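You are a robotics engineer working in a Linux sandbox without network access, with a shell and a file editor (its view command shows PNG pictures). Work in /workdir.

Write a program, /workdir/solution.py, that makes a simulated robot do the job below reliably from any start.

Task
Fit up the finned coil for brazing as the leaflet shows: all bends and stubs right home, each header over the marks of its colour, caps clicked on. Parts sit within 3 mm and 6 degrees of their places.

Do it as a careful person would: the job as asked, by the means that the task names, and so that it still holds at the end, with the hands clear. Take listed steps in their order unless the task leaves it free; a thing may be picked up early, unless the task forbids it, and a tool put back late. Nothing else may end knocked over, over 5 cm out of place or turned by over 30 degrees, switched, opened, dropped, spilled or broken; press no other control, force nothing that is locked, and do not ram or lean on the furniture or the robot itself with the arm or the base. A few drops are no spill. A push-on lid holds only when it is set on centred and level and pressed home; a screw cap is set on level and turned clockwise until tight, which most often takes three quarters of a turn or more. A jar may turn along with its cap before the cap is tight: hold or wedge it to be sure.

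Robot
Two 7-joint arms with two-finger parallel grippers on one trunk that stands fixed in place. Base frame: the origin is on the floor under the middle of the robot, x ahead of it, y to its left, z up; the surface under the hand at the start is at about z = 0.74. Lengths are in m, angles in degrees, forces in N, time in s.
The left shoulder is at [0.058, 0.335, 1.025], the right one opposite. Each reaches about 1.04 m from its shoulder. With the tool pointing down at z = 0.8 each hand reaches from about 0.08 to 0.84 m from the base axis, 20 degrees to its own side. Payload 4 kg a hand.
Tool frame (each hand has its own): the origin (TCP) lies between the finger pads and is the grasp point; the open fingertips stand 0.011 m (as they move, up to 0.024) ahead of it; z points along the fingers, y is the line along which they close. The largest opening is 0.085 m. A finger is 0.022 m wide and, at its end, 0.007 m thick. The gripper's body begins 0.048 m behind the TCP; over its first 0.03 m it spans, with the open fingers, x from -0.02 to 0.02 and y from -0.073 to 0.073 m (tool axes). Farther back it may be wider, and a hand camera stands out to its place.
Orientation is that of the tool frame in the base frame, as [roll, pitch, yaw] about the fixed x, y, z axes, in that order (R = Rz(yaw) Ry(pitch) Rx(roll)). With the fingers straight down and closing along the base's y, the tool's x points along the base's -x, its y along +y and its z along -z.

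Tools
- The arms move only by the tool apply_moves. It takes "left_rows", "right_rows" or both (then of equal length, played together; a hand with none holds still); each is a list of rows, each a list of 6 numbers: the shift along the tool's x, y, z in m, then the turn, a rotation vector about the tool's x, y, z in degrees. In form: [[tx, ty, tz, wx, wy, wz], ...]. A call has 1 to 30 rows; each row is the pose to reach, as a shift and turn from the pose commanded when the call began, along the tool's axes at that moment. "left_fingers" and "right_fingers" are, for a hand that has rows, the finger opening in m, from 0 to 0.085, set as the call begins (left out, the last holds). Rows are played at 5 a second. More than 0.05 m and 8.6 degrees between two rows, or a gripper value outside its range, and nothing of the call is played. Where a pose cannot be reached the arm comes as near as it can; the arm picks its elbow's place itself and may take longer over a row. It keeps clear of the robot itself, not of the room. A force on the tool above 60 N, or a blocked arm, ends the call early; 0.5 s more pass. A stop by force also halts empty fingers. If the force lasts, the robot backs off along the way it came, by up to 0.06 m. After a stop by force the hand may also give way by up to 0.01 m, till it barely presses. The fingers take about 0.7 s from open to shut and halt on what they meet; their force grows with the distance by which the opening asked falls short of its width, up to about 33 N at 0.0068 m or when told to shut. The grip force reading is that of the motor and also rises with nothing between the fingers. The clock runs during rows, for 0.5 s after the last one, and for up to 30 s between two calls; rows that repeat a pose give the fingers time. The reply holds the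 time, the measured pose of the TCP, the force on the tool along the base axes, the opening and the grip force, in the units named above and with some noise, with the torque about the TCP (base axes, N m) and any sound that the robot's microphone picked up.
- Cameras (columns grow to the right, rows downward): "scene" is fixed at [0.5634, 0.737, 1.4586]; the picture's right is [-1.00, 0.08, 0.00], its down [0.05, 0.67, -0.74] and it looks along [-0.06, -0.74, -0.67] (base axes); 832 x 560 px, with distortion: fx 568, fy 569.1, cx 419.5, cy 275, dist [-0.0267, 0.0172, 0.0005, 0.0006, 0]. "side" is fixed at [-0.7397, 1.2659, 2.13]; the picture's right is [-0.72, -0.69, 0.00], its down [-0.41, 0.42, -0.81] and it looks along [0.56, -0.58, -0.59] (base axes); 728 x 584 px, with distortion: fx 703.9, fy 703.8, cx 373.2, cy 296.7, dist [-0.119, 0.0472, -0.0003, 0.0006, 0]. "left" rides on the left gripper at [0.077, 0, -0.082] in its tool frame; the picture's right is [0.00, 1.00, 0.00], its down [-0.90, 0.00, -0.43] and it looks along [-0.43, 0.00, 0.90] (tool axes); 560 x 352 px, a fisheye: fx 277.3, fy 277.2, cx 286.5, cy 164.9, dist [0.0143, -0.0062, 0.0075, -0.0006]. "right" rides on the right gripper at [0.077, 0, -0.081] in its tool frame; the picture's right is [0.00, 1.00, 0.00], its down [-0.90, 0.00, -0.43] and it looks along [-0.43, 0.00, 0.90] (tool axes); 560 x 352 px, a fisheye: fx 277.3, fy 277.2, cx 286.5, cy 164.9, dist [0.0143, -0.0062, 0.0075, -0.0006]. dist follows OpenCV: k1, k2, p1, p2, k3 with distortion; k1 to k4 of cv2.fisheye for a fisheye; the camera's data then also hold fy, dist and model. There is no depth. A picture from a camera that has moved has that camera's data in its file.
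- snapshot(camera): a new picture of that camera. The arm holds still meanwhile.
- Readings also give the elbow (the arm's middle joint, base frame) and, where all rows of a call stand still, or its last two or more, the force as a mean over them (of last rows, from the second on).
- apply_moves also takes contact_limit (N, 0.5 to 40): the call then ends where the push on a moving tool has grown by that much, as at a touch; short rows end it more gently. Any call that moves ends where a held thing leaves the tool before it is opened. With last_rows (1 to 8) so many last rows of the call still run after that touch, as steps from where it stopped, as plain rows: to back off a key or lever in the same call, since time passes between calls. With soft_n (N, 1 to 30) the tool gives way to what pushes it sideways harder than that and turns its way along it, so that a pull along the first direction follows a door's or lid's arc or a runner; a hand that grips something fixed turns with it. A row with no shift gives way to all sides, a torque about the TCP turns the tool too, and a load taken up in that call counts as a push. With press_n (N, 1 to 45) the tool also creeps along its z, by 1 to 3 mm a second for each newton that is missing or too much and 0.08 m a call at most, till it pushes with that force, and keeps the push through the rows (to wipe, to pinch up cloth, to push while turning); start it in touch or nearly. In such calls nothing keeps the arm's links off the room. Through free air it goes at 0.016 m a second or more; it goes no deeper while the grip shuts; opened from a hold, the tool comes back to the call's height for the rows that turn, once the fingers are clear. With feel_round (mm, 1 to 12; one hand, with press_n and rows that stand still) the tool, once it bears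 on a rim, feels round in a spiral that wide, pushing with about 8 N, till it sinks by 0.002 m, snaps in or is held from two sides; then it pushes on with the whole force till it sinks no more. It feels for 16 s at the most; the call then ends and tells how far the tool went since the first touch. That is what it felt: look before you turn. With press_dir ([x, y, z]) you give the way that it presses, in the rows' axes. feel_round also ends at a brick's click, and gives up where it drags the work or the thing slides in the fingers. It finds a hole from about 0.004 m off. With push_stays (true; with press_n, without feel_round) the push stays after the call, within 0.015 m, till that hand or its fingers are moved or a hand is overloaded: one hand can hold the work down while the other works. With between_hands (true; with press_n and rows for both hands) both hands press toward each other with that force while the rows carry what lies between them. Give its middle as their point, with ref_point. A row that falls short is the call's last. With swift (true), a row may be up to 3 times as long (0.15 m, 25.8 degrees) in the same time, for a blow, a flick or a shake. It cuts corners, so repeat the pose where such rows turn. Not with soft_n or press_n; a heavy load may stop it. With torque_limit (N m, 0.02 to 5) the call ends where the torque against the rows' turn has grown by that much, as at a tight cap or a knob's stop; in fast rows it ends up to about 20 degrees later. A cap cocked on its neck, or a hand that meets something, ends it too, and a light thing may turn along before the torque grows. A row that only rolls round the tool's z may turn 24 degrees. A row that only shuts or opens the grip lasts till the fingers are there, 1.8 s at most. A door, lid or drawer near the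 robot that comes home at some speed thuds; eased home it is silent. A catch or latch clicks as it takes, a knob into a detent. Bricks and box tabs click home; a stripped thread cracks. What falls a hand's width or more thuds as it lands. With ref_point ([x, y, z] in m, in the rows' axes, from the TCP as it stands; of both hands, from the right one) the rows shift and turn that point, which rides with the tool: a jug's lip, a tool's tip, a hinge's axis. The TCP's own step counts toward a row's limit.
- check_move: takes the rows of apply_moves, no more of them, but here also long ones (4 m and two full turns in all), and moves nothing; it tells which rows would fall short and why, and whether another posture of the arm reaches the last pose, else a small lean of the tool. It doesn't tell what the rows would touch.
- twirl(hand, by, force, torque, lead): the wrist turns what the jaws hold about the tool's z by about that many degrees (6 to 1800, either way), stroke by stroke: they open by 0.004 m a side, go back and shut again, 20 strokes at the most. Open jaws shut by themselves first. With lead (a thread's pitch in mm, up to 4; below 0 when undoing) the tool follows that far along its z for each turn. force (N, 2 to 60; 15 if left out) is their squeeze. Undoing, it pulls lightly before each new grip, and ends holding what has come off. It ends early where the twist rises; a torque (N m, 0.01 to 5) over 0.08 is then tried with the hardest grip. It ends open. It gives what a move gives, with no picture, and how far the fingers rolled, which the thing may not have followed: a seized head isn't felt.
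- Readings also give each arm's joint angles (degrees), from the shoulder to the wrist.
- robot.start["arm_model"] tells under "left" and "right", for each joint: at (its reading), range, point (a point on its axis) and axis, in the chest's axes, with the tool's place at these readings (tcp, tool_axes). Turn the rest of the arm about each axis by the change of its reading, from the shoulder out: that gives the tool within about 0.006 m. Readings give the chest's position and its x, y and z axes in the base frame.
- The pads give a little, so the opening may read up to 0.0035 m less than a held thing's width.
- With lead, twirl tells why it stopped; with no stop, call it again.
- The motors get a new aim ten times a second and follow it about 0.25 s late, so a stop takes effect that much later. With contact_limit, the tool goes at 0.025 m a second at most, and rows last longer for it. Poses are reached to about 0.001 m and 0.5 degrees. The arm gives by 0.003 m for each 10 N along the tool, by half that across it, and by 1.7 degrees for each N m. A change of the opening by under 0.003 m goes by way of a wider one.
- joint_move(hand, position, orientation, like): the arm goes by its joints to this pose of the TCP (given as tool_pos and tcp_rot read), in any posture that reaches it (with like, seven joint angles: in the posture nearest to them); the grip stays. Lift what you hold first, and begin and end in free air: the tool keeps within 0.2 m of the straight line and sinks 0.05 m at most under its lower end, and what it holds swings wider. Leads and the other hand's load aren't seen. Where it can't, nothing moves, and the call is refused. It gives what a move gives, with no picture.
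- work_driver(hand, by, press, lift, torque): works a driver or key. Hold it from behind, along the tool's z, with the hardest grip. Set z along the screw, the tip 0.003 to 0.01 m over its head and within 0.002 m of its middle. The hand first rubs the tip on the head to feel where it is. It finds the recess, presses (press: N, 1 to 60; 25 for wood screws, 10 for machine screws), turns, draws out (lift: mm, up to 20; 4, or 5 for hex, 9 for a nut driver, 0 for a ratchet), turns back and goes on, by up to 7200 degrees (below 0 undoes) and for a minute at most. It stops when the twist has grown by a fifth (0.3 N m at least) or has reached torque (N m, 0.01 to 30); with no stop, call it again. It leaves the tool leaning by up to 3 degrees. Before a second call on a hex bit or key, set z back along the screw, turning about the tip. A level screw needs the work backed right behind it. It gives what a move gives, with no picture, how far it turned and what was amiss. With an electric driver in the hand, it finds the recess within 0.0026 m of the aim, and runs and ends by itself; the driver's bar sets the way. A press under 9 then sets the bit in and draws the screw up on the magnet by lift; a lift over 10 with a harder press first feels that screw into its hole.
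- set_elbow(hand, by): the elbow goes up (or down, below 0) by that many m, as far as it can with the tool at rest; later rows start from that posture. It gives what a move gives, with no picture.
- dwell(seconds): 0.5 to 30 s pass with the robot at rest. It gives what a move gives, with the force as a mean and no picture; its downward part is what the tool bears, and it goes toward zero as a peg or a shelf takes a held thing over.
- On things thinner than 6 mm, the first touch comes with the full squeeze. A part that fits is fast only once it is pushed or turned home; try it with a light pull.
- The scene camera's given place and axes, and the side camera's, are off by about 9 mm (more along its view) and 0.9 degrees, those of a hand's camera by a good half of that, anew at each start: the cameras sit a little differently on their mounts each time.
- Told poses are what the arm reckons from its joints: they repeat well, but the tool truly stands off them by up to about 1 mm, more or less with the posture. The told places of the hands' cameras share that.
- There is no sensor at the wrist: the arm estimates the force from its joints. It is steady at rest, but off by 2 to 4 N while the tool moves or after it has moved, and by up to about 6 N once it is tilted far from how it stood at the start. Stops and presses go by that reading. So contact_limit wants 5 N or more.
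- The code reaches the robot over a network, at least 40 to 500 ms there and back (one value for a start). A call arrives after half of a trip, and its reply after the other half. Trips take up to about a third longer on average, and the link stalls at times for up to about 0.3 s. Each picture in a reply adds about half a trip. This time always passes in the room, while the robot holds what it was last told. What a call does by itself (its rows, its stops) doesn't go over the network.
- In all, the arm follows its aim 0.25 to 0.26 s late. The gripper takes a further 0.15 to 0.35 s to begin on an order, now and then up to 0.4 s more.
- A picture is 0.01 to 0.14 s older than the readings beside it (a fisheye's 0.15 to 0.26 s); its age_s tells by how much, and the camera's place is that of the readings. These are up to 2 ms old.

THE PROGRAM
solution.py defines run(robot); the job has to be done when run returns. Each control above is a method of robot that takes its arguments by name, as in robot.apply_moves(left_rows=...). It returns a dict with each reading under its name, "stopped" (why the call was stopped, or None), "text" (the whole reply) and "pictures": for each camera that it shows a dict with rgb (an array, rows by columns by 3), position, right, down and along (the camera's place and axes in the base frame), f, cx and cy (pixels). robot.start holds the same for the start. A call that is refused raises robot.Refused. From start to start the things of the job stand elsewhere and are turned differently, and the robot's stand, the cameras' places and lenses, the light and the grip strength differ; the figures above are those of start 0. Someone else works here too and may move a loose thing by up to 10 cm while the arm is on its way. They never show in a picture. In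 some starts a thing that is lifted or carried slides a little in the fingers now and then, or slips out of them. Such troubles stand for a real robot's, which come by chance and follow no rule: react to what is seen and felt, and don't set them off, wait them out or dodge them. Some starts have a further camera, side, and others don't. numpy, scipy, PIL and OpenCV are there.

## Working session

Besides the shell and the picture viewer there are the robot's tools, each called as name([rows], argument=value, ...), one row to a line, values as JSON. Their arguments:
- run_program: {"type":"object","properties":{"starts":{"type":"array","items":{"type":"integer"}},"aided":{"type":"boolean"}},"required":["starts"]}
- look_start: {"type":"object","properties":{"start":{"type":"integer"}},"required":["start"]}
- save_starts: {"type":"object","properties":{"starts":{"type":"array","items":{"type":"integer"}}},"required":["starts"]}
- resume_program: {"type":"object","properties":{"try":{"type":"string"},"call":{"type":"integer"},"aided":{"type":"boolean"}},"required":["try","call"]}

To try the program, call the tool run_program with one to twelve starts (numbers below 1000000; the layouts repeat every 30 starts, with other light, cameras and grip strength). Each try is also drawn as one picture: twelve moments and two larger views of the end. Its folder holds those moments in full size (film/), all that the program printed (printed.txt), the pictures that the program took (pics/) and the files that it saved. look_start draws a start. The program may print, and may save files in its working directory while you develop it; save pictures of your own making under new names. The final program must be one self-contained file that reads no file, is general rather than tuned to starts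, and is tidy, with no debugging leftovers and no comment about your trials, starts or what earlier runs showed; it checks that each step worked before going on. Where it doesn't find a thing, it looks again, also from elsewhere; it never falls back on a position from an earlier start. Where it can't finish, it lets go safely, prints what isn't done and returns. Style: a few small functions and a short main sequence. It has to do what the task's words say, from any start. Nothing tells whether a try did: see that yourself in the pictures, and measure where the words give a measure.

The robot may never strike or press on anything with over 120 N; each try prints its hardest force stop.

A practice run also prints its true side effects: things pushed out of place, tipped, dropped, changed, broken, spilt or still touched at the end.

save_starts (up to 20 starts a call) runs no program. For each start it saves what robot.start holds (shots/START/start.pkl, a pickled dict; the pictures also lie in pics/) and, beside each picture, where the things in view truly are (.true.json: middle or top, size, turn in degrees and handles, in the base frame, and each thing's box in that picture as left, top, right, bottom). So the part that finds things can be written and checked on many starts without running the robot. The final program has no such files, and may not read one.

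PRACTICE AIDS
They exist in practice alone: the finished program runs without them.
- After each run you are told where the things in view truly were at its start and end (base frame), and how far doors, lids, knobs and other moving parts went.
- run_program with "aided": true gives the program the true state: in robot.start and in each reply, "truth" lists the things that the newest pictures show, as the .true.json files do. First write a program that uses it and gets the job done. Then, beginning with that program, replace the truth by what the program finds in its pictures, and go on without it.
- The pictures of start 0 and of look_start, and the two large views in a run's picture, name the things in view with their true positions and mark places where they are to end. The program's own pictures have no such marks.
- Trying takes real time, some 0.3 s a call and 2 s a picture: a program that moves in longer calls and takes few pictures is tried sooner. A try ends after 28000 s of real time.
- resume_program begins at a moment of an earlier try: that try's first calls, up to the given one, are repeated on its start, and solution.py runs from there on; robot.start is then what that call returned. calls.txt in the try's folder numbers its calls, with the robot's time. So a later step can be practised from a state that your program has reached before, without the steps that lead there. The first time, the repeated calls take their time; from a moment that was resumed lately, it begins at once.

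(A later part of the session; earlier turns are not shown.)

View /workdir/tmp/a.png

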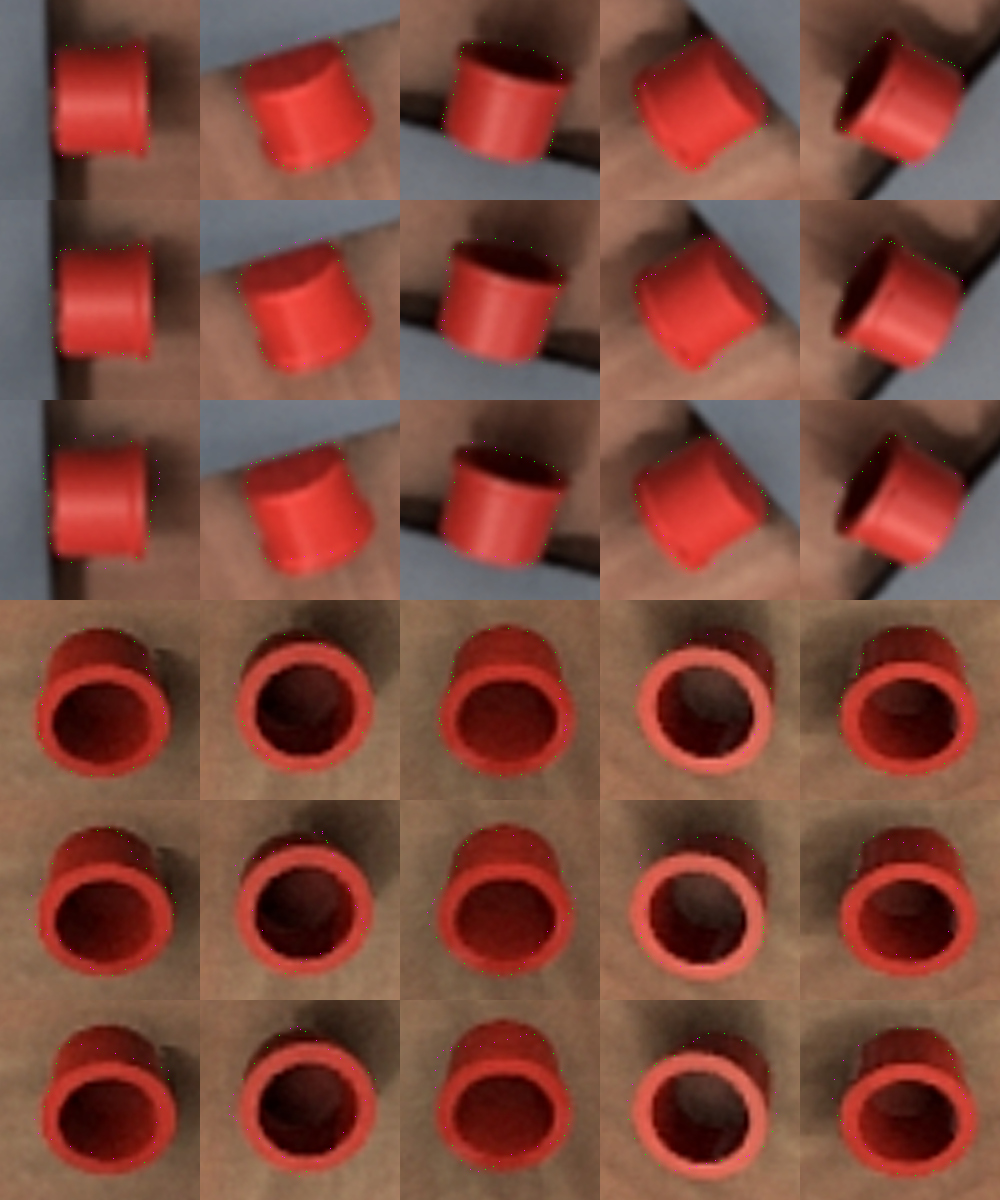

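```bash
cd /workdir && ls && wc -l src/*.py && cat build.sh
```

```text
build.sh
c1.py
c10.py
c11.py
c12.py
c13.py
c14.py
c15.py
c16.py
c17.py
c18.py
c19.py
c2.py
c20.py
c21.py
c22.py
c23.py
c24.py
c25.py
c26.py
c27.py
c28.py
c29.py
c3.py
c30.py
c31.py
c32.py
c33.py
c34.py
c35.py
c36.py
c37.py
c38.py
c39.py
c4.py
c40.py
c5.py
c6.py
c7.py
c8.py
c9.py
jt.py
lib0.py
off.py
old
pics
runs
s1.py
s2.py
sheet.py
shots
solution.py
src
start0
sub.py
sv
t2.py
t3.py
t4.py
t5.py
tmp
tools.py
vis0.py
zz_drop.py
  102 src/a_geo.py
  239 src/b_shapes.py
  186 src/c_view.py
  155 src/d_find.py
  162 src/e_arm.py
   60 src/f_plan.py
  295 src/g_job.py
   64 src/z_dev.py
 1263 total
#!/bin/bash
cat "$@" > /workdir/solution.py
```

```bash
cd /workdir && cat src/a_geo.py src/b_shapes.py src/c_view.py
```

```text
"""Fits up a finned coil for brazing: return bends, stubs, headers and caps, as its leaflet shows.

Poses are 4 x 4 matrices in the base frame, lengths in m, angles in degrees.
"""
import collections
import contextlib
import copy
import functools
import itertools

import cv2
import numpy as np
from scipy import ndimage
from scipy.sparse.csgraph import dijkstra
from scipy.spatial.transform import Rotation

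BENCH, TRAY, RACK = 0.74, 0.749, 0.762
UP = np.array([0.0, 0.0, 1.0])
COPPER, RED, BLUE, PALE, SLATE, WOOD = COLOURS = range(6)


# ---------------------------------------------------------------- geometry

def unit(v):
    return v / (np.linalg.norm(v, axis=-1, keepdims=True) + 1e-12)


def bearing(v):
    return np.degrees(np.arctan2(v[1], v[0]))


def frame(position=(0, 0, 0), axes=np.eye(3)):
    pose = np.eye(4)
    pose[:3, :3], pose[:3, 3] = axes, position
    return pose


def turn(axes, angles):
    return frame(axes=Rotation.from_euler(axes, angles, degrees=True).as_matrix())


def twist(x):
    """The pose of a shift and a rotation vector (radians)."""
    return frame(x[:3], cv2.Rodrigues(x[3:6])[0])


def untwist(pose):
    return np.r_[pose[:3, 3], Rotation.from_matrix(pose[:3, :3]).as_rotvec()]


def nudged(pose, x):
    """The pose shifted, and turned about its own origin, along the base axes."""
    return frame(pose[:3, 3] + x[:3], twist(x)[:3, :3] @ pose[:3, :3])


def raised(pose, height):
    return frame(height * UP) @ pose


def carry(pose, points):
    return points @ np.swapaxes(pose[..., :3, :3], -1, -2) + pose[..., None, :3, 3]


def lattice(*axes):
    return np.stack(np.meshgrid(*axes, indexing='ij'), -1).reshape(-1, len(axes))


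def fill(low, high, step):
    return lattice(*[np.linspace(a, b, int(np.ceil((b - a) / step)) + 1) for a, b in zip(low, high)])


def shell(low, high, step):
    """Points on the faces of a box, or round a flat one."""
    points = fill(low, high, step)
    return points[(((points == low) | (points == high)) & np.less(low, high)).any(1)]


def ring(axis, count):
    first = unit(np.cross(axis, [0.3, 0.9, 0.1]))
    angle = np.linspace(0, 2 * np.pi, count, endpoint=False)[:, None]
    return np.cos(angle) * first + np.sin(angle) * np.cross(axis, first)


def first_met(eye, points, tubes):
    """The first tube (two ends and a radius) that the ray through each point meets; -1 where it meets none."""
    ray, along = unit(points - eye), unit(tubes[:, 3:6] - tubes[:, :3])
    length, offset = np.linalg.norm(tubes[:, 3:6] - tubes[:, :3], axis=1), eye - tubes[:, :3]
    start, slope = (offset * along).sum(1), ray @ along.T + 1e-9
    a, b = 1 - slope ** 2 + 1e-9, ray @ offset.T - slope * start
    square = b * b - a * ((offset ** 2).sum(1) - start ** 2 - tubes[:, 6] ** 2)
    root = np.sqrt(np.maximum(square, 0))
    ends = (-start - 0.0003) / slope, (length + 0.0003 - start) / slope
    near, far = np.maximum((-b - root) / a, np.minimum(*ends)), np.minimum((-b + root) / a, np.maximum(*ends))
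    near[(square < 0) | (near > far) | (far < 0)] = np.inf
    return np.where(np.isfinite(near.min(1)), near.argmin(1), -1)


def behind_box(eye, points, pose, low, high):
    """Whether a box hides each point from the eye."""
    start, ray = (eye - pose[:3, 3]) @ pose[:3, :3], pose[:3, :3].T @ (points - eye).T + 1e-9
    a, b = (low - start)[:, None] / ray, (high - start)[:, None] / ray
    return np.maximum(np.minimum(a, b).max(0), 0) < np.minimum(np.maximum(a, b).min(0), 1)


# ---------------------------------------------------------------- the hand and the things of the job

DOWN = turn('y', 180)
FINGERTIP, GAP = 0.0235, 0.016
SOCKET_DEPTH, STUB_LENGTH, CAP_HEIGHT = 0.014, 0.062, 0.0167


def gripper_boxes(opening):
    """Boxes (low corner, high corner) in the tool frame that enclose the hand."""
    inner = opening / 2
    tip = np.interp(opening, (0, 0.04, 0.065, 0.085), (0.024, 0.022, 0.018, 0.011))
    finger = [((-0.011, inner, tip - 0.02), (0.011, inner + 0.009, tip)),
              ((-0.011, inner, tip - 0.043), (0.011, inner + 0.014, tip - 0.02)),
              ((-0.017, inner, tip - 0.07), (0.017, inner + 0.034, tip - 0.04))]
    mirrored = [((a[0], -b[1], a[2]), (b[0], -a[1], b[2])) for a, b in finger]
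    body = [((-0.02, -0.066 - inner / 4, -0.1), (0.02, 0.066 + inner / 4, -0.05)),
            ((-0.056, -0.04, -0.135), (0.04, 0.04, -0.085)),
            ((0.04, -0.018, -0.135), (0.101, 0.018, -0.083)),
            ((-0.047, -0.047, -0.19), (0.087, 0.047, -0.135)),
            ((-0.05, -0.05, -0.36), (0.05, 0.05, -0.19))]
    return np.array(finger + mirrored + body)


@functools.lru_cache(None)
def gripper_points(opening, fingers_only=False):
    boxes = gripper_boxes(opening)[:6 if fingers_only else None]
    return np.vstack([shell(low, high, 0.012 if high[2] > -0.04 else 0.022) for low, high in boxes])


def weighed(points, colour, weight):
    return np.c_[points, np.full(len(points), colour), np.full(len(points), weight / len(points))]


class Shape:
    """Pipes (path, radius, colour), sampled as the cameras and the fingers meet them."""

    def __init__(self, *pipes):
        tubes, curves, skin = [], [], []
        for path, radius, colour in pipes:
            path = np.array(path, float)
            for a, b in zip(path, path[1:]):
                count = max(1, round(np.linalg.norm(b - a) / 0.003))
                middles = [a + (b - a) * (i + 0.5) / count for i in range(count)]
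                tubes.append([*a, *b, radius, colour])
                curves += [[*p, *unit(b - a), radius, colour] for p in middles]
                skin += [p + r * ring(unit(b - a), 12) for p in [a, *middles, b] for r in (radius, radius / 2)]
            for end, inner in ((path[0], path[1]), (path[-1], path[-2])):
                axis = unit(end - inner)
                curves += [[*(end + radius * e), *np.cross(axis, e), 0, colour] for e in ring(axis, 18)]
        self.pipes, self.tubes, self.skin = pipes, np.array(tubes), np.vstack(skin)
        self.curves = np.array([curve for curve in curves if curve[7] != PALE])
        self.cores = self.curves[self.curves[:, 6] > 0]

    def tubes_at(self, pose):
        return np.c_[carry(pose, self.tubes[:, :3]), carry(pose, self.tubes[:, 3:6]), self.tubes[:, 6:]]

    def distance(self, points):
        """How far each point, given in the shape's own frame, lies outside it."""
        start, span = self.tubes[:, :3], self.tubes[:, 3:6] - self.tubes[:, :3]
        length = np.linalg.norm(span, axis=1)
        offset = points[..., None, :] - start
        along = (offset * unit(span)).sum(-1)
        across = np.sqrt(np.maximum((offset ** 2).sum(-1) - along ** 2, 0)) - self.tubes[:, 6]
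        beyond = abs(along - length / 2) - length / 2
        return (np.hypot(np.maximum(across, 0), np.maximum(beyond, 0)) + np.minimum(np.maximum(across, beyond), 0)).min(-1)

    def gap(self, pose, other):
        """How far, at the most, it stands out of itself from one pose to the other."""
        return self.distance(carry(np.linalg.inv(pose) @ other, self.skin)).max()

    def template(self):
        """Points (x, y, z, colour, weight) that should show its colours and, weighed down, that should not."""
        cores = self.cores[::2]
        around = fill(self.skin.min(0) - 0.009, self.skin.max(0) + 0.009, 0.0035)
        around = around[abs(self.distance(around) - 0.008) < 0.001]
        around = around[np.linspace(0, len(around) - 1, 48).astype(int)]
        colours = np.unique(cores[:, 7])
        inside = [np.vstack([c[:3] + 0.5 * c[6] * ring(c[3:6], 3) for c in cores if c[7] == colour]) for colour in colours]
        return np.vstack([weighed(around, colours[0], -0.8)] + [weighed(*pair, 1 / len(colours)) for pair in zip(inside, colours)])


class Kind(Shape):
    """A kind of part. Its origin is under its middle, as it is fitted; rise is that origin's height over the socket rims.

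    grasps are (tool pose in the part's frame, width, cost), twins the turns that leave it looking the same,
    and leans the angles about its x at which it may rest.
    """

    def __init__(self, name, pipes, rise, grasps, twins, leans):
        super().__init__(*pipes)
        self.name, self.rise, self.twins, self.leans = name, rise, np.array(twins), leans
        self.colour, self.grasps, cores = pipes[0][2], self.usable(grasps), self.cores[:, :3]
        self.heart = cores[np.linalg.norm(cores - cores.mean(0), axis=1).argmin()]
        self.size = np.linalg.norm(self.skin - self.heart, axis=1).max()

    def usable(self, grasps, way=np.zeros((1, 3))):
        """The grasps in which the open fingers stay clear of the part, also when shifted along the way."""
        fingers = [carry(grasp, gripper_points(round(width + GAP, 3), True)) for grasp, width, _ in grasps]
        return [grasp for grasp, points in zip(grasps, fingers) if self.distance(points[:, None] + way).min() > 0.0015]

    def tumbles(self):
        """Ways to lie, with every side up in turn."""
        ways = []
        for angles in itertools.product(range(0, 360, 15), (*self.leans, *range(0, 181, 15))):
            way = turn('zx', angles)
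            if all(((way @ self.twins)[:, 2] @ other[2]).max() < 0.93 for other in ways):
                ways.append(way)
        return ways

    def steadied(self, pose):
        """The pose, tilted about the heart into the nearest of its leans."""
        ups = np.vstack([(turn('x', lean) @ self.twins)[:, 2, :3] for lean in self.leans])
        tilt = np.cross(pose[2, :3], ups[(ups @ pose[2, :3]).argmax()])
        return pose @ twist(np.r_[self.heart, -unit(tilt) * np.arcsin(min(np.linalg.norm(tilt), 1))]) @ frame(-self.heart)

    def lowered(self, pose, floor):
        """The pose as it is turned, set on a floor with its heart over the origin."""
        pose = frame(axes=pose[:3, :3]) @ frame(-self.heart)
        return raised(pose, floor - carry(pose, self.skin)[:, 2].min())

    def rests(self, spots):
        """Poses in which it could rest on these spots of the bench."""
        return [frame((*spot, 0)) @ self.lowered(turn('xz', (lean, yaw)), BENCH)
                for spot in spots for lean in self.leans for yaw in range(0, 360, 45)]


def pinches(point, closing, width, depths, leans=range(-45, 46, 15), cost=0.0):
    """Grasps round a point of a part that close along its x, y or z and lean about that line.

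    The fingertips go each of the depths past the point.
    """
    axes = {'x': turn('z', 90), 'y': np.eye(4), 'z': turn('x', 90)}[closing]
    return [(frame(point) @ axes @ turn('y', lean) @ DOWN @ frame((depth - FINGERTIP) * UP),
             width, cost + min(lean ** 2 / 900, 3) + 1.5 * i) for lean in leans for i, depth in enumerate(depths)]


HALF_TURNS = [turn('z', 0), turn('z', 180)]
SPINS = [turn('z', angle) for angle in range(0, 360, 15)]


def bend(name, half):
    arc = [(half - 0.025 + 0.025 * np.cos(a), 0, 0.021 + 0.025 * np.sin(a)) for a in np.linspace(0, np.pi / 2, 6)]
    side = [(half, 0, 0.0165)] + arc
    pipes = [(side + [(-x, y, z) for x, y, z in side[::-1] if x > 1e-6], 0.008, COPPER)]
    grasps = pinches((0, 0, 0.046), 'y', 0.016, (0.017, 0.011))
    for x in (-half, half):
        pipes += [([(x, 0, 0), (x, 0, 0.014)], 0.008, COPPER), ([(x, 0, 0.014), (x, 0, 0.0165)], 0.0095, PALE)]
        grasps += pinches((x, 0, 0.013), 'x', 0.016, (-0.002,), (-48, 48), 3) + pinches((x, 0, 0.012), 'x', 0.016, (0.006,), (-90, 90))
    return Kind(name, pipes, -SOCKET_DEPTH, grasps, HALF_TURNS, (0, 90))


def stub():
    grasps = pinches((0, 0, 0.052), 'y', 0.016, (0.018, 0.011))
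    for height in (0.05, 0.04, 0.03):
        grasps += pinches((0, 0, height), 'y', 0.016, (-0.002,), (-45, 45), 3) + pinches((0, 0, height), 'y', 0.016, (0.006,), (-90, 90))
    twins = SPINS + [spin @ frame(STUB_LENGTH * UP) @ turn('y', 180) for spin in SPINS]
    return Kind('stub', [([(0, 0, 0), STUB_LENGTH * UP], 0.008, COPPER)], -SOCKET_DEPTH, grasps, twins, (0, 90))


def header_and_cap(word, colour, radius):
    axis, top, rise = radius + 0.017, 2 * radius + 0.041, STUB_LENGTH - 2 * SOCKET_DEPTH
    stops = (-0.0645, -0.0335, -0.0175, 0.0175, 0.0335, 0.0645)
    pipes = [([(a, 0, axis), (b, 0, axis)], radius, colour if i % 2 else COPPER) for i, (a, b) in enumerate(zip(stops, stops[1:]))]
    pipes += [([(x, 0, 0), (x, 0, 0.02)], 0.0095, COPPER) for x in (-0.05, 0.05)]
    pipes += [([(0, 0, top - 0.027), (0, 0, top)], 0.008, COPPER)]
    grasps = (pinches((0, 0, axis), 'y', 2 * radius, (0.009,))
              + pinches((0, 0, top - 0.009), 'x', 0.016, (0.003, -0.002), (-90, -45, -30, 30, 45, 90), 3))
    for x in (-0.024, 0.024):
        grasps += pinches((x, 0, axis), 'z', 2 * radius, (0.008,), (-30, 0, 30, 150, 180, -150), 2)
    header = Kind(f'{word} header', pipes, rise, grasps, HALF_TURNS, (0, 85, 99))
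    pipes = [([(0, 0, 0), (0, 0, 0.003)], 0.0114, colour), ([(0, 0, 0.003), (0, 0, CAP_HEIGHT)], 0.0103, colour)]
    grasps = (pinches((0, 0, 0.008), 'y', 0.022, (0.007, 0.004, 0.001, -0.002))
              + pinches((0, 0, 0.008), 'y', 0.022, (0.001, -0.002), (-135, 135), 3) + pinches((0, 0, 0.008), 'y', 0.022, (0.006, 0.002), (-90, 90)))
    return header, Kind(f'{word} cap', pipes, rise + top - SOCKET_DEPTH, grasps, SPINS, (0, 90, 180))


LONG, SHORT, STUB = bend('long bend', 0.025 * np.sqrt(2)), bend('short bend', 0.025), stub()
RED_HEADER, RED_CAP = header_and_cap('red', RED, 0.011)
BLUE_HEADER, BLUE_CAP = header_and_cap('blue', BLUE, 0.014)
KINDS = (RED_HEADER, BLUE_HEADER, LONG, SHORT, STUB, RED_CAP, BLUE_CAP)

# The coil's frame lies in the middle of its socket rims; columns count along x from the red end, rows along y.
PLATE, RIMS = BENCH + 0.0905, BENCH + 0.104
COIL_BOX = np.array([-0.186, -0.103, BENCH - RIMS]), np.array([0.186, 0.103, PLATE - RIMS])
RED_MARKS, BLUE_MARKS = ((0, 0), (0, 2)), ((6, 1), (6, 3))


def socket(column, row):
    return np.array([(column - 3) * 0.05, (row - 1.5) * 0.05, 0.0])


SOCKET_PLACES = np.array([socket(*place) for place in lattice(range(7), range(4))])
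SOCKETS = Shape(*[([p + (PLATE - RIMS) * UP, p], 0.0095, COPPER) for p in SOCKET_PLACES])
COIL_TOP = np.r_[fill((*COIL_BOX[0][:2], PLATE - RIMS), COIL_BOX[1], 0.0014), SOCKETS.skin]
LEAFLET_BOX = np.array([0, -0.212, 0]), np.array([0.002, 0.212, 0.305])
LEAFLET_LEAN = turn('y', 30)
LEAFLET_ROOM = np.r_[fill((-0.01, -0.225, -0.01), (-0.01, 0.225, 0.315), 0.002), fill((-0.01, -0.225, 0.315), (0.15, 0.225, 0.315), 0.002)]


class Part:
    """A part at some pose. seat is the seat that it fills; sure tells that the pose needs no closer look."""

    def __init__(self, kind, pose, seat=None, sure=False):
        self.kind, self.pose, self.seat, self.sure = kind, pose, seat, sure

    @property
    def heart(self):
        return carry(self.pose, self.kind.heart)[0]

    def covers(self, other):
        """Whether it is in the way of lifting the other."""
        way = carry(other.pose, other.kind.cores[:, :3]) + np.arange(0.02, 0.07, 0.005)[:, None, None] * UP
        return other is not self and self.kind.distance(carry(np.linalg.inv(self.pose), way)).min() < 0.002


def seat(kind, first, second):
    """A part as it is to end, in the coil's frame, over two sockets."""
    a, b = socket(*first), socket(*second)
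    return Part(kind, frame((a + b) / 2 + kind.rise * UP) @ turn('z', bearing(b - a)))


# The leaflet's steps, in its order.
SEATS = [seat(LONG, (0, 1), (1, 0)), seat(LONG, (3, 1), (4, 2)),
         seat(SHORT, (0, 3), (1, 3)), seat(SHORT, (1, 1), (1, 2)), seat(SHORT, (2, 2), (2, 3)),
         seat(SHORT, (2, 0), (2, 1)), seat(SHORT, (3, 0), (4, 0)),
         seat(SHORT, (3, 2), (3, 3)), seat(SHORT, (4, 3), (5, 3)), seat(SHORT, (5, 2), (6, 2)),
         seat(SHORT, (4, 1), (5, 1)), seat(SHORT, (5, 0), (6, 0)),
         *[seat(STUB, mark, mark) for mark in RED_MARKS + BLUE_MARKS],
         seat(RED_HEADER, *RED_MARKS), seat(BLUE_HEADER, *BLUE_MARKS), seat(RED_CAP, *RED_MARKS), seat(BLUE_CAP, *BLUE_MARKS)]


@functools.lru_cache(2)
def assembly(*seats):
    """The sockets with these seats filled, as one shape."""
    return Shape(*SOCKETS.pipes, *[(carry(seat.pose, np.array(path)), *rest) for seat in seats for path, *rest in seat.kind.pipes])


# ---------------------------------------------------------------- seeing

def ramp(value, low, high):
    return np.clip((value - low) / (high - low), 0, 1)


class View:
    """A picture of a hand camera, with what each pixel's colour says. mount and gain are that camera's corrections."""

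    def __init__(self, picture, hand, opening, mount, gain):
        self.lens, self.hand, self.opening, self.mount, self.gain = picture, hand, opening, mount, gain
        self.told = frame(picture['position'], np.c_[picture['right'], picture['down'], picture['along']])
        self.boxes, self.tubes = [], np.zeros((0, 8))
        self.develop()

    def develop(self):
        rgb = cv2.GaussianBlur(self.lens['rgb'] * np.float32(self.gain), (0, 0), 0.7)
        red, green, blue = cv2.split(np.log(rgb + 4))
        warm, yellow = red - green, green - blue
        paints = np.dstack([ramp(warm, 0.32, 0.42) * ramp(yellow - 0.5 * warm, -0.06, 0.02),
                            ramp(warm, 0.45, 0.65) * ramp(yellow - 0.35 * warm, 0.05, -0.05),
                            ramp(-warm - yellow, 0.4, 0.65)])
        pale, slate = ramp(abs(warm), 0.2, 0.12) * ramp(green, 4.0, 4.6), ramp(-warm - yellow, 0.03, 0.13)
        self.colours = np.uint8(255 * np.dstack([cv2.morphologyEx(paints, cv2.MORPH_CLOSE, np.ones((5, 5))), pale, slate, 1 - slate]))
        self.rgb = cv2.convertScaleAbs(rgb)
        row, column = np.ogrid[4:warm.shape[0] - 4, 4:warm.shape[1] - 4]
        self.clear = np.pad(np.uint8(np.hypot(column - self.lens['cx'], row - self.lens['cy']) < self.lens['f']), 4)
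        for low, high in gripper_boxes(self.opening)[:7]:
            corners = self.pixels(carry(self.hand, fill(np.maximum(low, (-1, -1, -0.06)) - 0.001, high + 0.001, 0.02)))
            cv2.fillConvexPoly(self.clear, cv2.convexHull(corners.astype(np.int32)), 0)

    @property
    def camera(self):
        return self.told @ twist(self.mount)

    def pixels(self, points):
        camera, lens = self.camera, self.lens
        x, y, z = np.float32(camera[:3, :3].T @ (points.reshape(-1, 3) - camera[:3, 3]).T)
        radius = np.sqrt(x * x + y * y) + 1e-9
        angle = np.arctan2(radius, z)
        scale = angle * np.polyval(np.float32([*lens['dist'][::-1], 1]), np.minimum(angle, 1.3) ** 2) / radius
        return np.float32(np.c_[lens['f'] * x * scale + lens['cx'], lens['fy'] * y * scale + lens['cy']]).reshape(*points.shape[:-1], 2)

    def past(self, boxes=(), parts=()):
        """The same view, blind behind boxes (pose, low, high) and where parts show."""
        view = copy.copy(self)
        view.boxes, view.clear = [*self.boxes, *boxes], self.clear.copy()
        for part in parts:
            ends = carry(part.pose, part.kind.tubes[:, :6].reshape(-1, 3)).reshape(-1, 2, 3)
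            widths = 2 * part.kind.tubes[:, 6] * self.lens['f'] / np.linalg.norm(ends - self.camera[:3, 3], axis=2).min(1)
            for (a, b), width in zip(self.pixels(ends).round().astype(int).tolist(), widths):
                cv2.line(view.clear, a, b, 0, int(min(width, 200)) + 3)
        return view

    def among(self, shape, pose):
        """The same view, knowing of a shape that may stand before or behind what is sought."""
        view = copy.copy(self)
        view.tubes = shape.tubes_at(pose)
        return view

    def sees(self, points):
        """Which points are in plain sight, and the pixels of those."""
        column, row = np.int32(self.pixels(points).T + 0.5)
        seen = self.clear[row.clip(0, self.clear.shape[0] - 1), column.clip(0, self.clear.shape[1] - 1)] > 0
        for box in self.boxes:
            seen[seen] = ~behind_box(self.camera[:3, 3], points[seen], *box)
        return seen, (row[seen], column[seen])


def evidence(views, points):
    """For each point and colour, how well the views that see it agree on that colour, from 0 to 1."""
    total, count = np.zeros((len(points), len(COLOURS)), np.float32), np.zeros((len(points), 1), np.float32)
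    for view in views:
        x, y = view.camera[:2, 3]
        near = np.flatnonzero((points[:, 0] - x) ** 2 + (points[:, 1] - y) ** 2 < 0.5 ** 2)
        seen, pixels = view.sees(points[near])
        total[near[seen]] += view.colours[pixels]
        count[near[seen]] += 1
    return (total / 255 / (count + 0.5)) ** 2


class Field:
    """The evidence of some views on a grid, in hundredths."""

    def __init__(self, views, low, high, step):
        self.axes = [np.arange(a, b + step / 2, step) for a, b in zip(low, high)]
        self.low, self.step = np.array(low), step
        self.values = np.zeros((*map(len, self.axes), len(COLOURS)), np.uint8)
        self.renew(views, low[:2], np.inf)

    def renew(self, views, spot, reach):
        """Takes the evidence round a spot anew."""
        x, y = (np.flatnonzero(abs(axis - middle) < reach) for axis, middle in zip(self.axes, spot))
        for strip in np.array_split(y, len(x) * len(y) * len(self.axes[2]) // 30000 + 1):
            points = lattice(self.axes[0][x], self.axes[1][strip], self.axes[2])
            self.values[np.ix_(x, strip)] = 100 * evidence(views, points).reshape(len(x), len(strip), len(self.axes[2]), len(COLOURS))

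    def spots(self, colour, count):
        """Up to so many places of the grid, where the colour is clearest."""
        values = self.values[..., colour]
        return np.argwhere(values >= max(30, np.sort(values, None)[-count:][0])) * self.step + self.low

    def match(self, template, poses, spots):
        """The template's scores, for each of the poses shifted to each of the spots."""
        cells = np.int64(np.round(carry(poses, template[:, :3]) / self.step))
        margin = abs(cells).max((0, 1))
        values = np.pad(self.values, np.r_[margin, 0][:, None])
        bases = (np.int64((spots - self.low) / self.step + 0.5) + margin) @ values.strides[:3]
        offsets = cells @ values.strides[:3] + np.int64(template[:, 3])
        return np.array([np.float32(template[:, 4] / 100) @ values.take(row[:, None] + bases) for row in offsets])


def best_match(scores, poses, spots):
    pose, spot = np.unravel_index(scores.argmax(), scores.shape)
    return frame(spots[spot]) @ poses[pose]


# For copper, red and blue: the mix of log colours that shows the tint, and how high it goes in plain light.
HUES, FULL_TINTS = np.float32([[1, -0.5, -0.5], [1, -1, 0], [-0.7, 0, 0.7]]), np.float32([1.2, 0.8, 0.55])


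def outline(view, shape, pose, reach):
    """Points of the shape's outline in a view: their places, normals per pixel, and where and how clearly an edge lies."""
    eye, curves = view.camera[:3, 3], shape.curves
    curves = np.c_[carry(pose, curves[:, :3]), curves[:, 3:6] @ pose[:3, :3].T, curves[:, 6:]]
    end_on = curves[(abs((curves[:, 3:6] * unit(curves[:, :3] - eye)).sum(1)) > 0.99) & (curves[:, 6] > 0)]
    curves = np.vstack([curves] + [[*c[:3], *across, *c[6:]] for c in end_on for across in ring(c[3:6], 12)[:6]])
    normal = np.cross(curves[:, 3:6], unit(curves[:, :3] - eye))
    keep = np.tile(np.linalg.norm(normal, axis=1) > 0.25, 2)
    normal, curves = np.r_[unit(normal), -unit(normal)], np.r_[curves, curves]
    points, colour = curves[:, :3] + normal * curves[:, 6:7], curves[:, 7].astype(int)
    tubes = np.r_[shape.tubes_at(pose), view.tubes]
    keep &= view.sees(np.r_[points + 0.002 * normal, points - 0.002 * normal])[0].reshape(2, -1).all(0)
    for gap in (0.0005, 0.0015, -0.001):
        met = first_met(eye, (points + gap * normal)[keep], tubes)
        seen = np.r_[tubes[:, 7], -1][met]
        keep[keep] = (seen == colour[keep]) & (met < len(shape.tubes)) if gap < 0 else (seen != colour[keep]) & (seen != RED)
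    points, normal, colour = points[keep], normal[keep], colour[keep]
    if not len(points):
        return points, normal, np.zeros(0), np.zeros(0)
    pixel = np.linalg.norm(points - eye, axis=1)[:, None] / view.lens['f']
    steps = np.arange(-int(2 * reach) - 5, int(2 * reach) + 6) / 2
    lines = view.pixels(points[:, None] + (normal * pixel)[:, None] * steps[:, None])
    rgb = np.float32(cv2.remap(view.rgb, lines, None, cv2.INTER_LINEAR, borderMode=cv2.BORDER_REPLICATE))
    tint = (np.log(rgb + 4) @ HUES[colour, :, None])[..., 0]
    drop = np.clip(np.minimum(tint[:, :-10], FULL_TINTS[colour, None]) - tint[:, 10:], 0, 0.4)
    score = drop * (np.linalg.norm(np.sqrt(rgb[:, 4:-6]) - np.sqrt(rgb[:, 6:-4]), axis=2)
                    + 5 * np.maximum(tint[:, 4:-6] - tint[:, 6:-4], 0))
    line, peak = np.arange(len(points)), np.clip(score.argmax(1), 1, score.shape[1] - 2)
    before, top, after = (score[line, peak + i] for i in (-1, 0, 1))
    offset = steps[5:-5][peak] + np.clip(0.25 * (before - after) / np.minimum(before - 2 * top + after, -1e-9), -0.5, 0.5)
    return points, normal / pixel, offset, ramp(drop[line, peak], 0.08, 0.28) * (top >= np.maximum(before, after))


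def robust_step(slopes, offsets, weights, spread, moved, scale):
    """The step that best explains the offsets, with a prior of that spread about a start that it has moved from."""
    step, prior = np.zeros(len(spread)), np.diag(np.asarray(spread, float) ** -2)
    for _ in range(4):
        weighed = slopes.T * (0.3 * weights / (1 + ((offsets - slopes @ step) / scale) ** 2))
        step = np.linalg.solve(weighed @ slopes + prior, weighed @ offsets - prior @ moved)
    return step


def fit(views, shape, pose, spread, reaches=(7, 5, 3, 3), mounts=()):
    """Moves the shape (and any given camera mounts) until its outline lies on the pictures' edges.

    Returns the pose and the share of the outline that was found there; just under a half where none of it is in sight.
    """
    spread = np.r_[spread, np.tile([0.005] * 3 + [0.01] * 3, len(mounts)), 0.5]
    moved = np.r_[np.zeros(6), *mounts, 0]
    for reach in reaches:
        found = [outline(view, shape, pose, reach) for view in views]
        slopes = []
        for view, (points, normal, _, _) in zip(views, found):
            axes, eye = view.camera[:3, :3], view.camera[:3, 3]
            by_mount = -np.c_[normal @ axes, np.cross(points - eye, normal) @ axes]
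            slopes.append(np.hstack([normal, np.cross(points - pose[:3, 3], normal),
                                     *[by_mount * (mount is view.mount) for mount in mounts], np.ones((len(points), 1))]))
        offsets, weights = (np.concatenate([f[i] for f in found]) for i in (2, 3))
        step = robust_step(np.vstack(slopes), offsets, weights, spread, moved, reach / 4)
        pose, moved = nudged(pose, step), moved + np.r_[step[:-1], 0]
        for i, mount in enumerate(mounts):
            mount += step[6 * i + 6:6 * i + 12]
    return pose, (weights @ (abs(offsets - np.vstack(slopes) @ step) < 1.2) + 4.7) / (len(weights) + 10)
```

```bash
cd /workdir && cat src/d_find.py
```

```text
# ---------------------------------------------------------------- finding things

AREA = np.array([0.14, -0.72]), np.array([0.94, 0.64])
FLAT = (0.01, 0.01, 1e-5, 1e-5, 1e-5, 0.1)
LEVEL = (0.006, 0.006, 0.006, 1e-5, 1e-5, 0.15)
STEADY = (0.002, 0.002, 1e-5, 1e-5, 1e-5, 0.005)
NEAR = (0.002, 0.002, 0.0005, 0.01, 0.01, 0.05)
SEATED = (0.0007, 0.0007, 0.006, 0.02, 0.02, 0.01)
FREE = (0.006, 0.006, 0.006, 0.15, 0.15, 0.15)


def close_to(views, spot, reach):
    return [view for view in views if np.linalg.norm(view.camera[:2, 3] - spot) < reach]


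def best_views(views, points, count=8):
    """The views that see the most of these points from closest by."""
    return sorted(views, key=lambda view: -view.sees(points)[0].sum() / np.linalg.norm(view.camera[:3, 3] - points[0]))[:count]


def find_coil(views):
    """The coil's pose, roughly, from its pale plate, its sockets and its marks; None if it isn't in sight."""
    field = Field(views, (*AREA[0], PLATE), (*AREA[1], PLATE), 0.005)
    marks = [np.vstack([socket(*place) + 0.015 * ring(UP, 6) for place in places]) for places in (RED_MARKS, BLUE_MARKS)]
    template = np.r_[weighed(fill((-0.175, -0.095, 0), (0.175, 0.095, 0), 0.051), PALE, 1), weighed(SOCKET_PLACES, PALE, -0.7),
                     weighed(shell((-0.205, -0.122, 0), (0.205, 0.122, 0), 0.03), PALE, -0.7), weighed(marks[0], RED, 0.5), weighed(marks[1], BLUE, 0.5)]
    pale = ndimage.uniform_filter(field.values[..., PALE], (30, 30, 1), float)
    spots = np.argwhere(pale >= 0.4 * pale.max()) * field.step + field.low
    poses = np.array([turn('z', yaw) for yaw in range(0, 360, 3)])
    scores = field.match(template, poses, spots)
    return raised(best_match(scores, poses, spots), RIMS - PLATE) if scores.max() > 0.25 else None


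def calibrate(views, coil):
    """Corrects the cameras' mounts on the grid of sockets and their colours on the bare plate."""
    mounts = list({id(view.mount): view.mount for view in views}.values())
    coil = fit(close_to(views, coil[:2, 3], 0.4), SOCKETS, coil, FLAT, (8, 8, 6, 4, 3, 3), mounts)[0]
    plate = carry(coil, fill((-0.125, -0.05, PLATE - RIMS), (0.125, 0.05, PLATE - RIMS), 0.0501))
    for mount in mounts:
        own = [view for view in views if view.mount is mount]
        white = np.median(np.vstack([view.rgb[view.sees(plate)[1]] for view in own]), axis=0)
        own[0].gain *= np.clip(white[1] / white, 0.85, 1.15)
    for view in views:
        view.develop()


def find_leaflet(views):
    """The pose of the leaflet's face, from the middle of its lower edge; None if it isn't in sight."""
    field = Field(views, (0.3, -0.6, BENCH), (1.15, 0.6, BENCH + 0.28), 0.01)
    around = fill((0, -0.232, -0.02), (0, 0.232, 0.22), 0.03)
    template = np.r_[weighed(fill((0, -0.2, 0.012), (0, 0.2, 0.2), 0.04), PALE, 1),
                     weighed(around[(abs(around[:, 1]) > 0.23) | (around[:, 2] < 0)], PALE, -1)]
    poses = np.array([turn('z', yaw) @ LEAFLET_LEAN for yaw in range(-45, 46, 3)])
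    spots = fill((0.4, -0.35, BENCH), (1.0, 0.35, BENCH), 0.01)
    scores = field.match(template, poses, spots)
    return best_match(scores, poses, spots) if scores.max() > 0.2 else None


def find_trays(views):
    """Yields points that cover the slate trays and the wooden racks on them."""
    field = Field(views, (*AREA[0], TRAY), (*AREA[1], TRAY), 0.002)
    slate = cv2.morphologyEx(np.uint8(field.values[:, :, 0, SLATE] > 60), cv2.MORPH_CLOSE, np.ones((25, 25)))
    for contour in cv2.findContours(slate, cv2.RETR_EXTERNAL, cv2.CHAIN_APPROX_SIMPLE)[0]:
        middle, size, yaw = cv2.minAreaRect(contour[..., ::-1])
        half = np.r_[size, 0] * field.step / 2
        if 0.08 < half[:2].min() and half.max() < 0.18:
            top = carry(frame(field.low + np.r_[middle, 0] * field.step) @ turn('z', yaw), fill(-half, half, 0.0014))
            racks = top + (RACK - TRAY) * UP
            yield np.r_[top, racks[np.minimum(evidence(views, racks), evidence(views, top))[:, WOOD] > 0.5]]


def find_wall(views, start):
    """The y of the bench's end at the wall: the clearest step in colour to the right of start."""
    ys, steps = np.arange(-0.8, start, 0.003), []
    points = lattice(np.arange(0.4, 0.85, 0.01), ys, [BENCH])
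    for view in views:
        tones, (seen, pixels) = np.ma.masked_all(points.shape), view.sees(points)
        tones[seen] = np.log(view.rgb[pixels] + 4.0)
        tones = tones.reshape(-1, len(ys), 3)
        steps.append(tones[:, 4:] - tones[:, :-4])
    clarity = np.linalg.norm(np.ma.median(np.ma.vstack(steps), axis=0).filled(0), axis=1)
    return ys[clarity.argmax() + 2] if clarity.max() > 0.15 else start - 0.03


def likeness(views, kind, pose):
    points, colour, weight = np.hsplit(kind.template, (3, 4))
    return float(weight[:, 0] @ np.take_along_axis(evidence(views, carry(pose, points)), colour.astype(int), 1)[:, 0])


def evenness(views, pose, height, facing):
    """How evenly lit a cap's end at that height looks, from 0 as for an open one to 1 as for a closed one; a half if unseen."""
    disc, spreads = carry(pose, height * UP + np.vstack([radius * ring(UP, 16) for radius in (0.003, 0.006, 0.009)])), []
    for view in views:
        seen, pixels = view.sees(disc)
        if seen.all() and facing * unit(view.camera[:3, 3] - disc[0]) @ pose[:3, 2] > 0.35:
            spreads.append(np.ptp(np.percentile(np.log(view.rgb[pixels].sum(1) + 12), (15, 85))))
    return ramp(np.mean(spreads), 0.4, 0.1) if spreads else 0.5


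def merit(views, kind, pose, share):
    ends = 0 if kind.colour == COPPER else evenness(views, pose, CAP_HEIGHT, 1) - evenness(views, pose, 0, -1)
    return share + likeness(views, kind, pose) + 0.3 * ends


def candidates(kind, scores, poses, spots, count):
    """The best matches that are turned unlike each other."""
    best, starts = scores.max(1), []
    for i in np.argsort(-best)[:(best > 0.6 * best.max()).sum()]:
        if len(starts) < count and all(((poses[i] @ kind.twins) * start)[:, :3, :3].sum((1, 2)).max() < 2.7 for start in starts):
            starts.append(frame(spots[scores[i].argmax()]) @ poses[i])
    return starts


def fit_resting(views, kind, starts, enough):
    """The best fit from the starts, which are tried until one's share is enough. It takes a steady lean where that is all but the same."""
    fits = []
    for start in starts:
        fits.append(fit(views, kind, start, FREE))
        if fits[-1][1] > enough:
            break
    pose, share = max(fits, key=lambda found: merit(views, kind, *found))
    steady, rival = fit(views, kind, kind.steadied(pose), LEVEL, (3, 3))
    return steady if rival > share or kind.gap(steady, pose) < min(0.003, 0.1 * kind.size) else pose, max(share, rival)


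def find_parts(views, wanted, low, high, thorough):
    """Yields up to wanted[kind] parts from the room between two corners, the clearest first.

    A thorough search tries every way in which a part could have come to lie, and is content with less.
    """
    field = Field(views, low, high, 0.004)
    for least, kind in itertools.product((0.5,) if thorough else (0.67, 0.57), KINDS):
        if not wanted[kind]:
            continue
        ways = kind.tumbles if thorough else [turn('x', lean) for lean in (*kind.leans, 30, 60)]
        poses = np.array([turn('z', yaw) @ way @ frame(-kind.heart) for way in ways for yaw in range(0, 360, 12)])
        spots = field.spots(kind.colour, 4000 if thorough else 20000)
        scores, misses = field.match(kind.template, poses, spots), 0
        while wanted[kind] and misses < 4 and len(spots) and scores.max() > 0.1:
            spot = spots[scores.max(0).argmax()]
            distance = np.linalg.norm(spots - spot, axis=1)
            starts = candidates(kind, scores[:, distance < 0.02], poses, spots[distance < 0.02], 30 if thorough else 4)
            near = best_views(views, carry(starts[0], kind.cores[:, :3]))
            pose, share = fit_resting(near, kind, starts, 1 if thorough else 0.75)
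            if share < least or likeness(near, kind, pose) < 0.1:
                scores[:, distance < 0.02], misses = 0, misses + 1
                continue
            wanted[kind] -= 1
            yield Part(kind, pose, sure=share > 0.6 and pose[2, 2] > 0.9999 and kind.colour == COPPER)
            if wanted.total():
                views = [view.past(parts=[Part(kind, pose)]) for view in views]
                field.renew(close_to(views, spot[:2], 0.6), spot[:2], kind.size + 0.04)
                scores[:, distance < 0.11] = field.match(kind.template, poses, spots[distance < 0.11])
```

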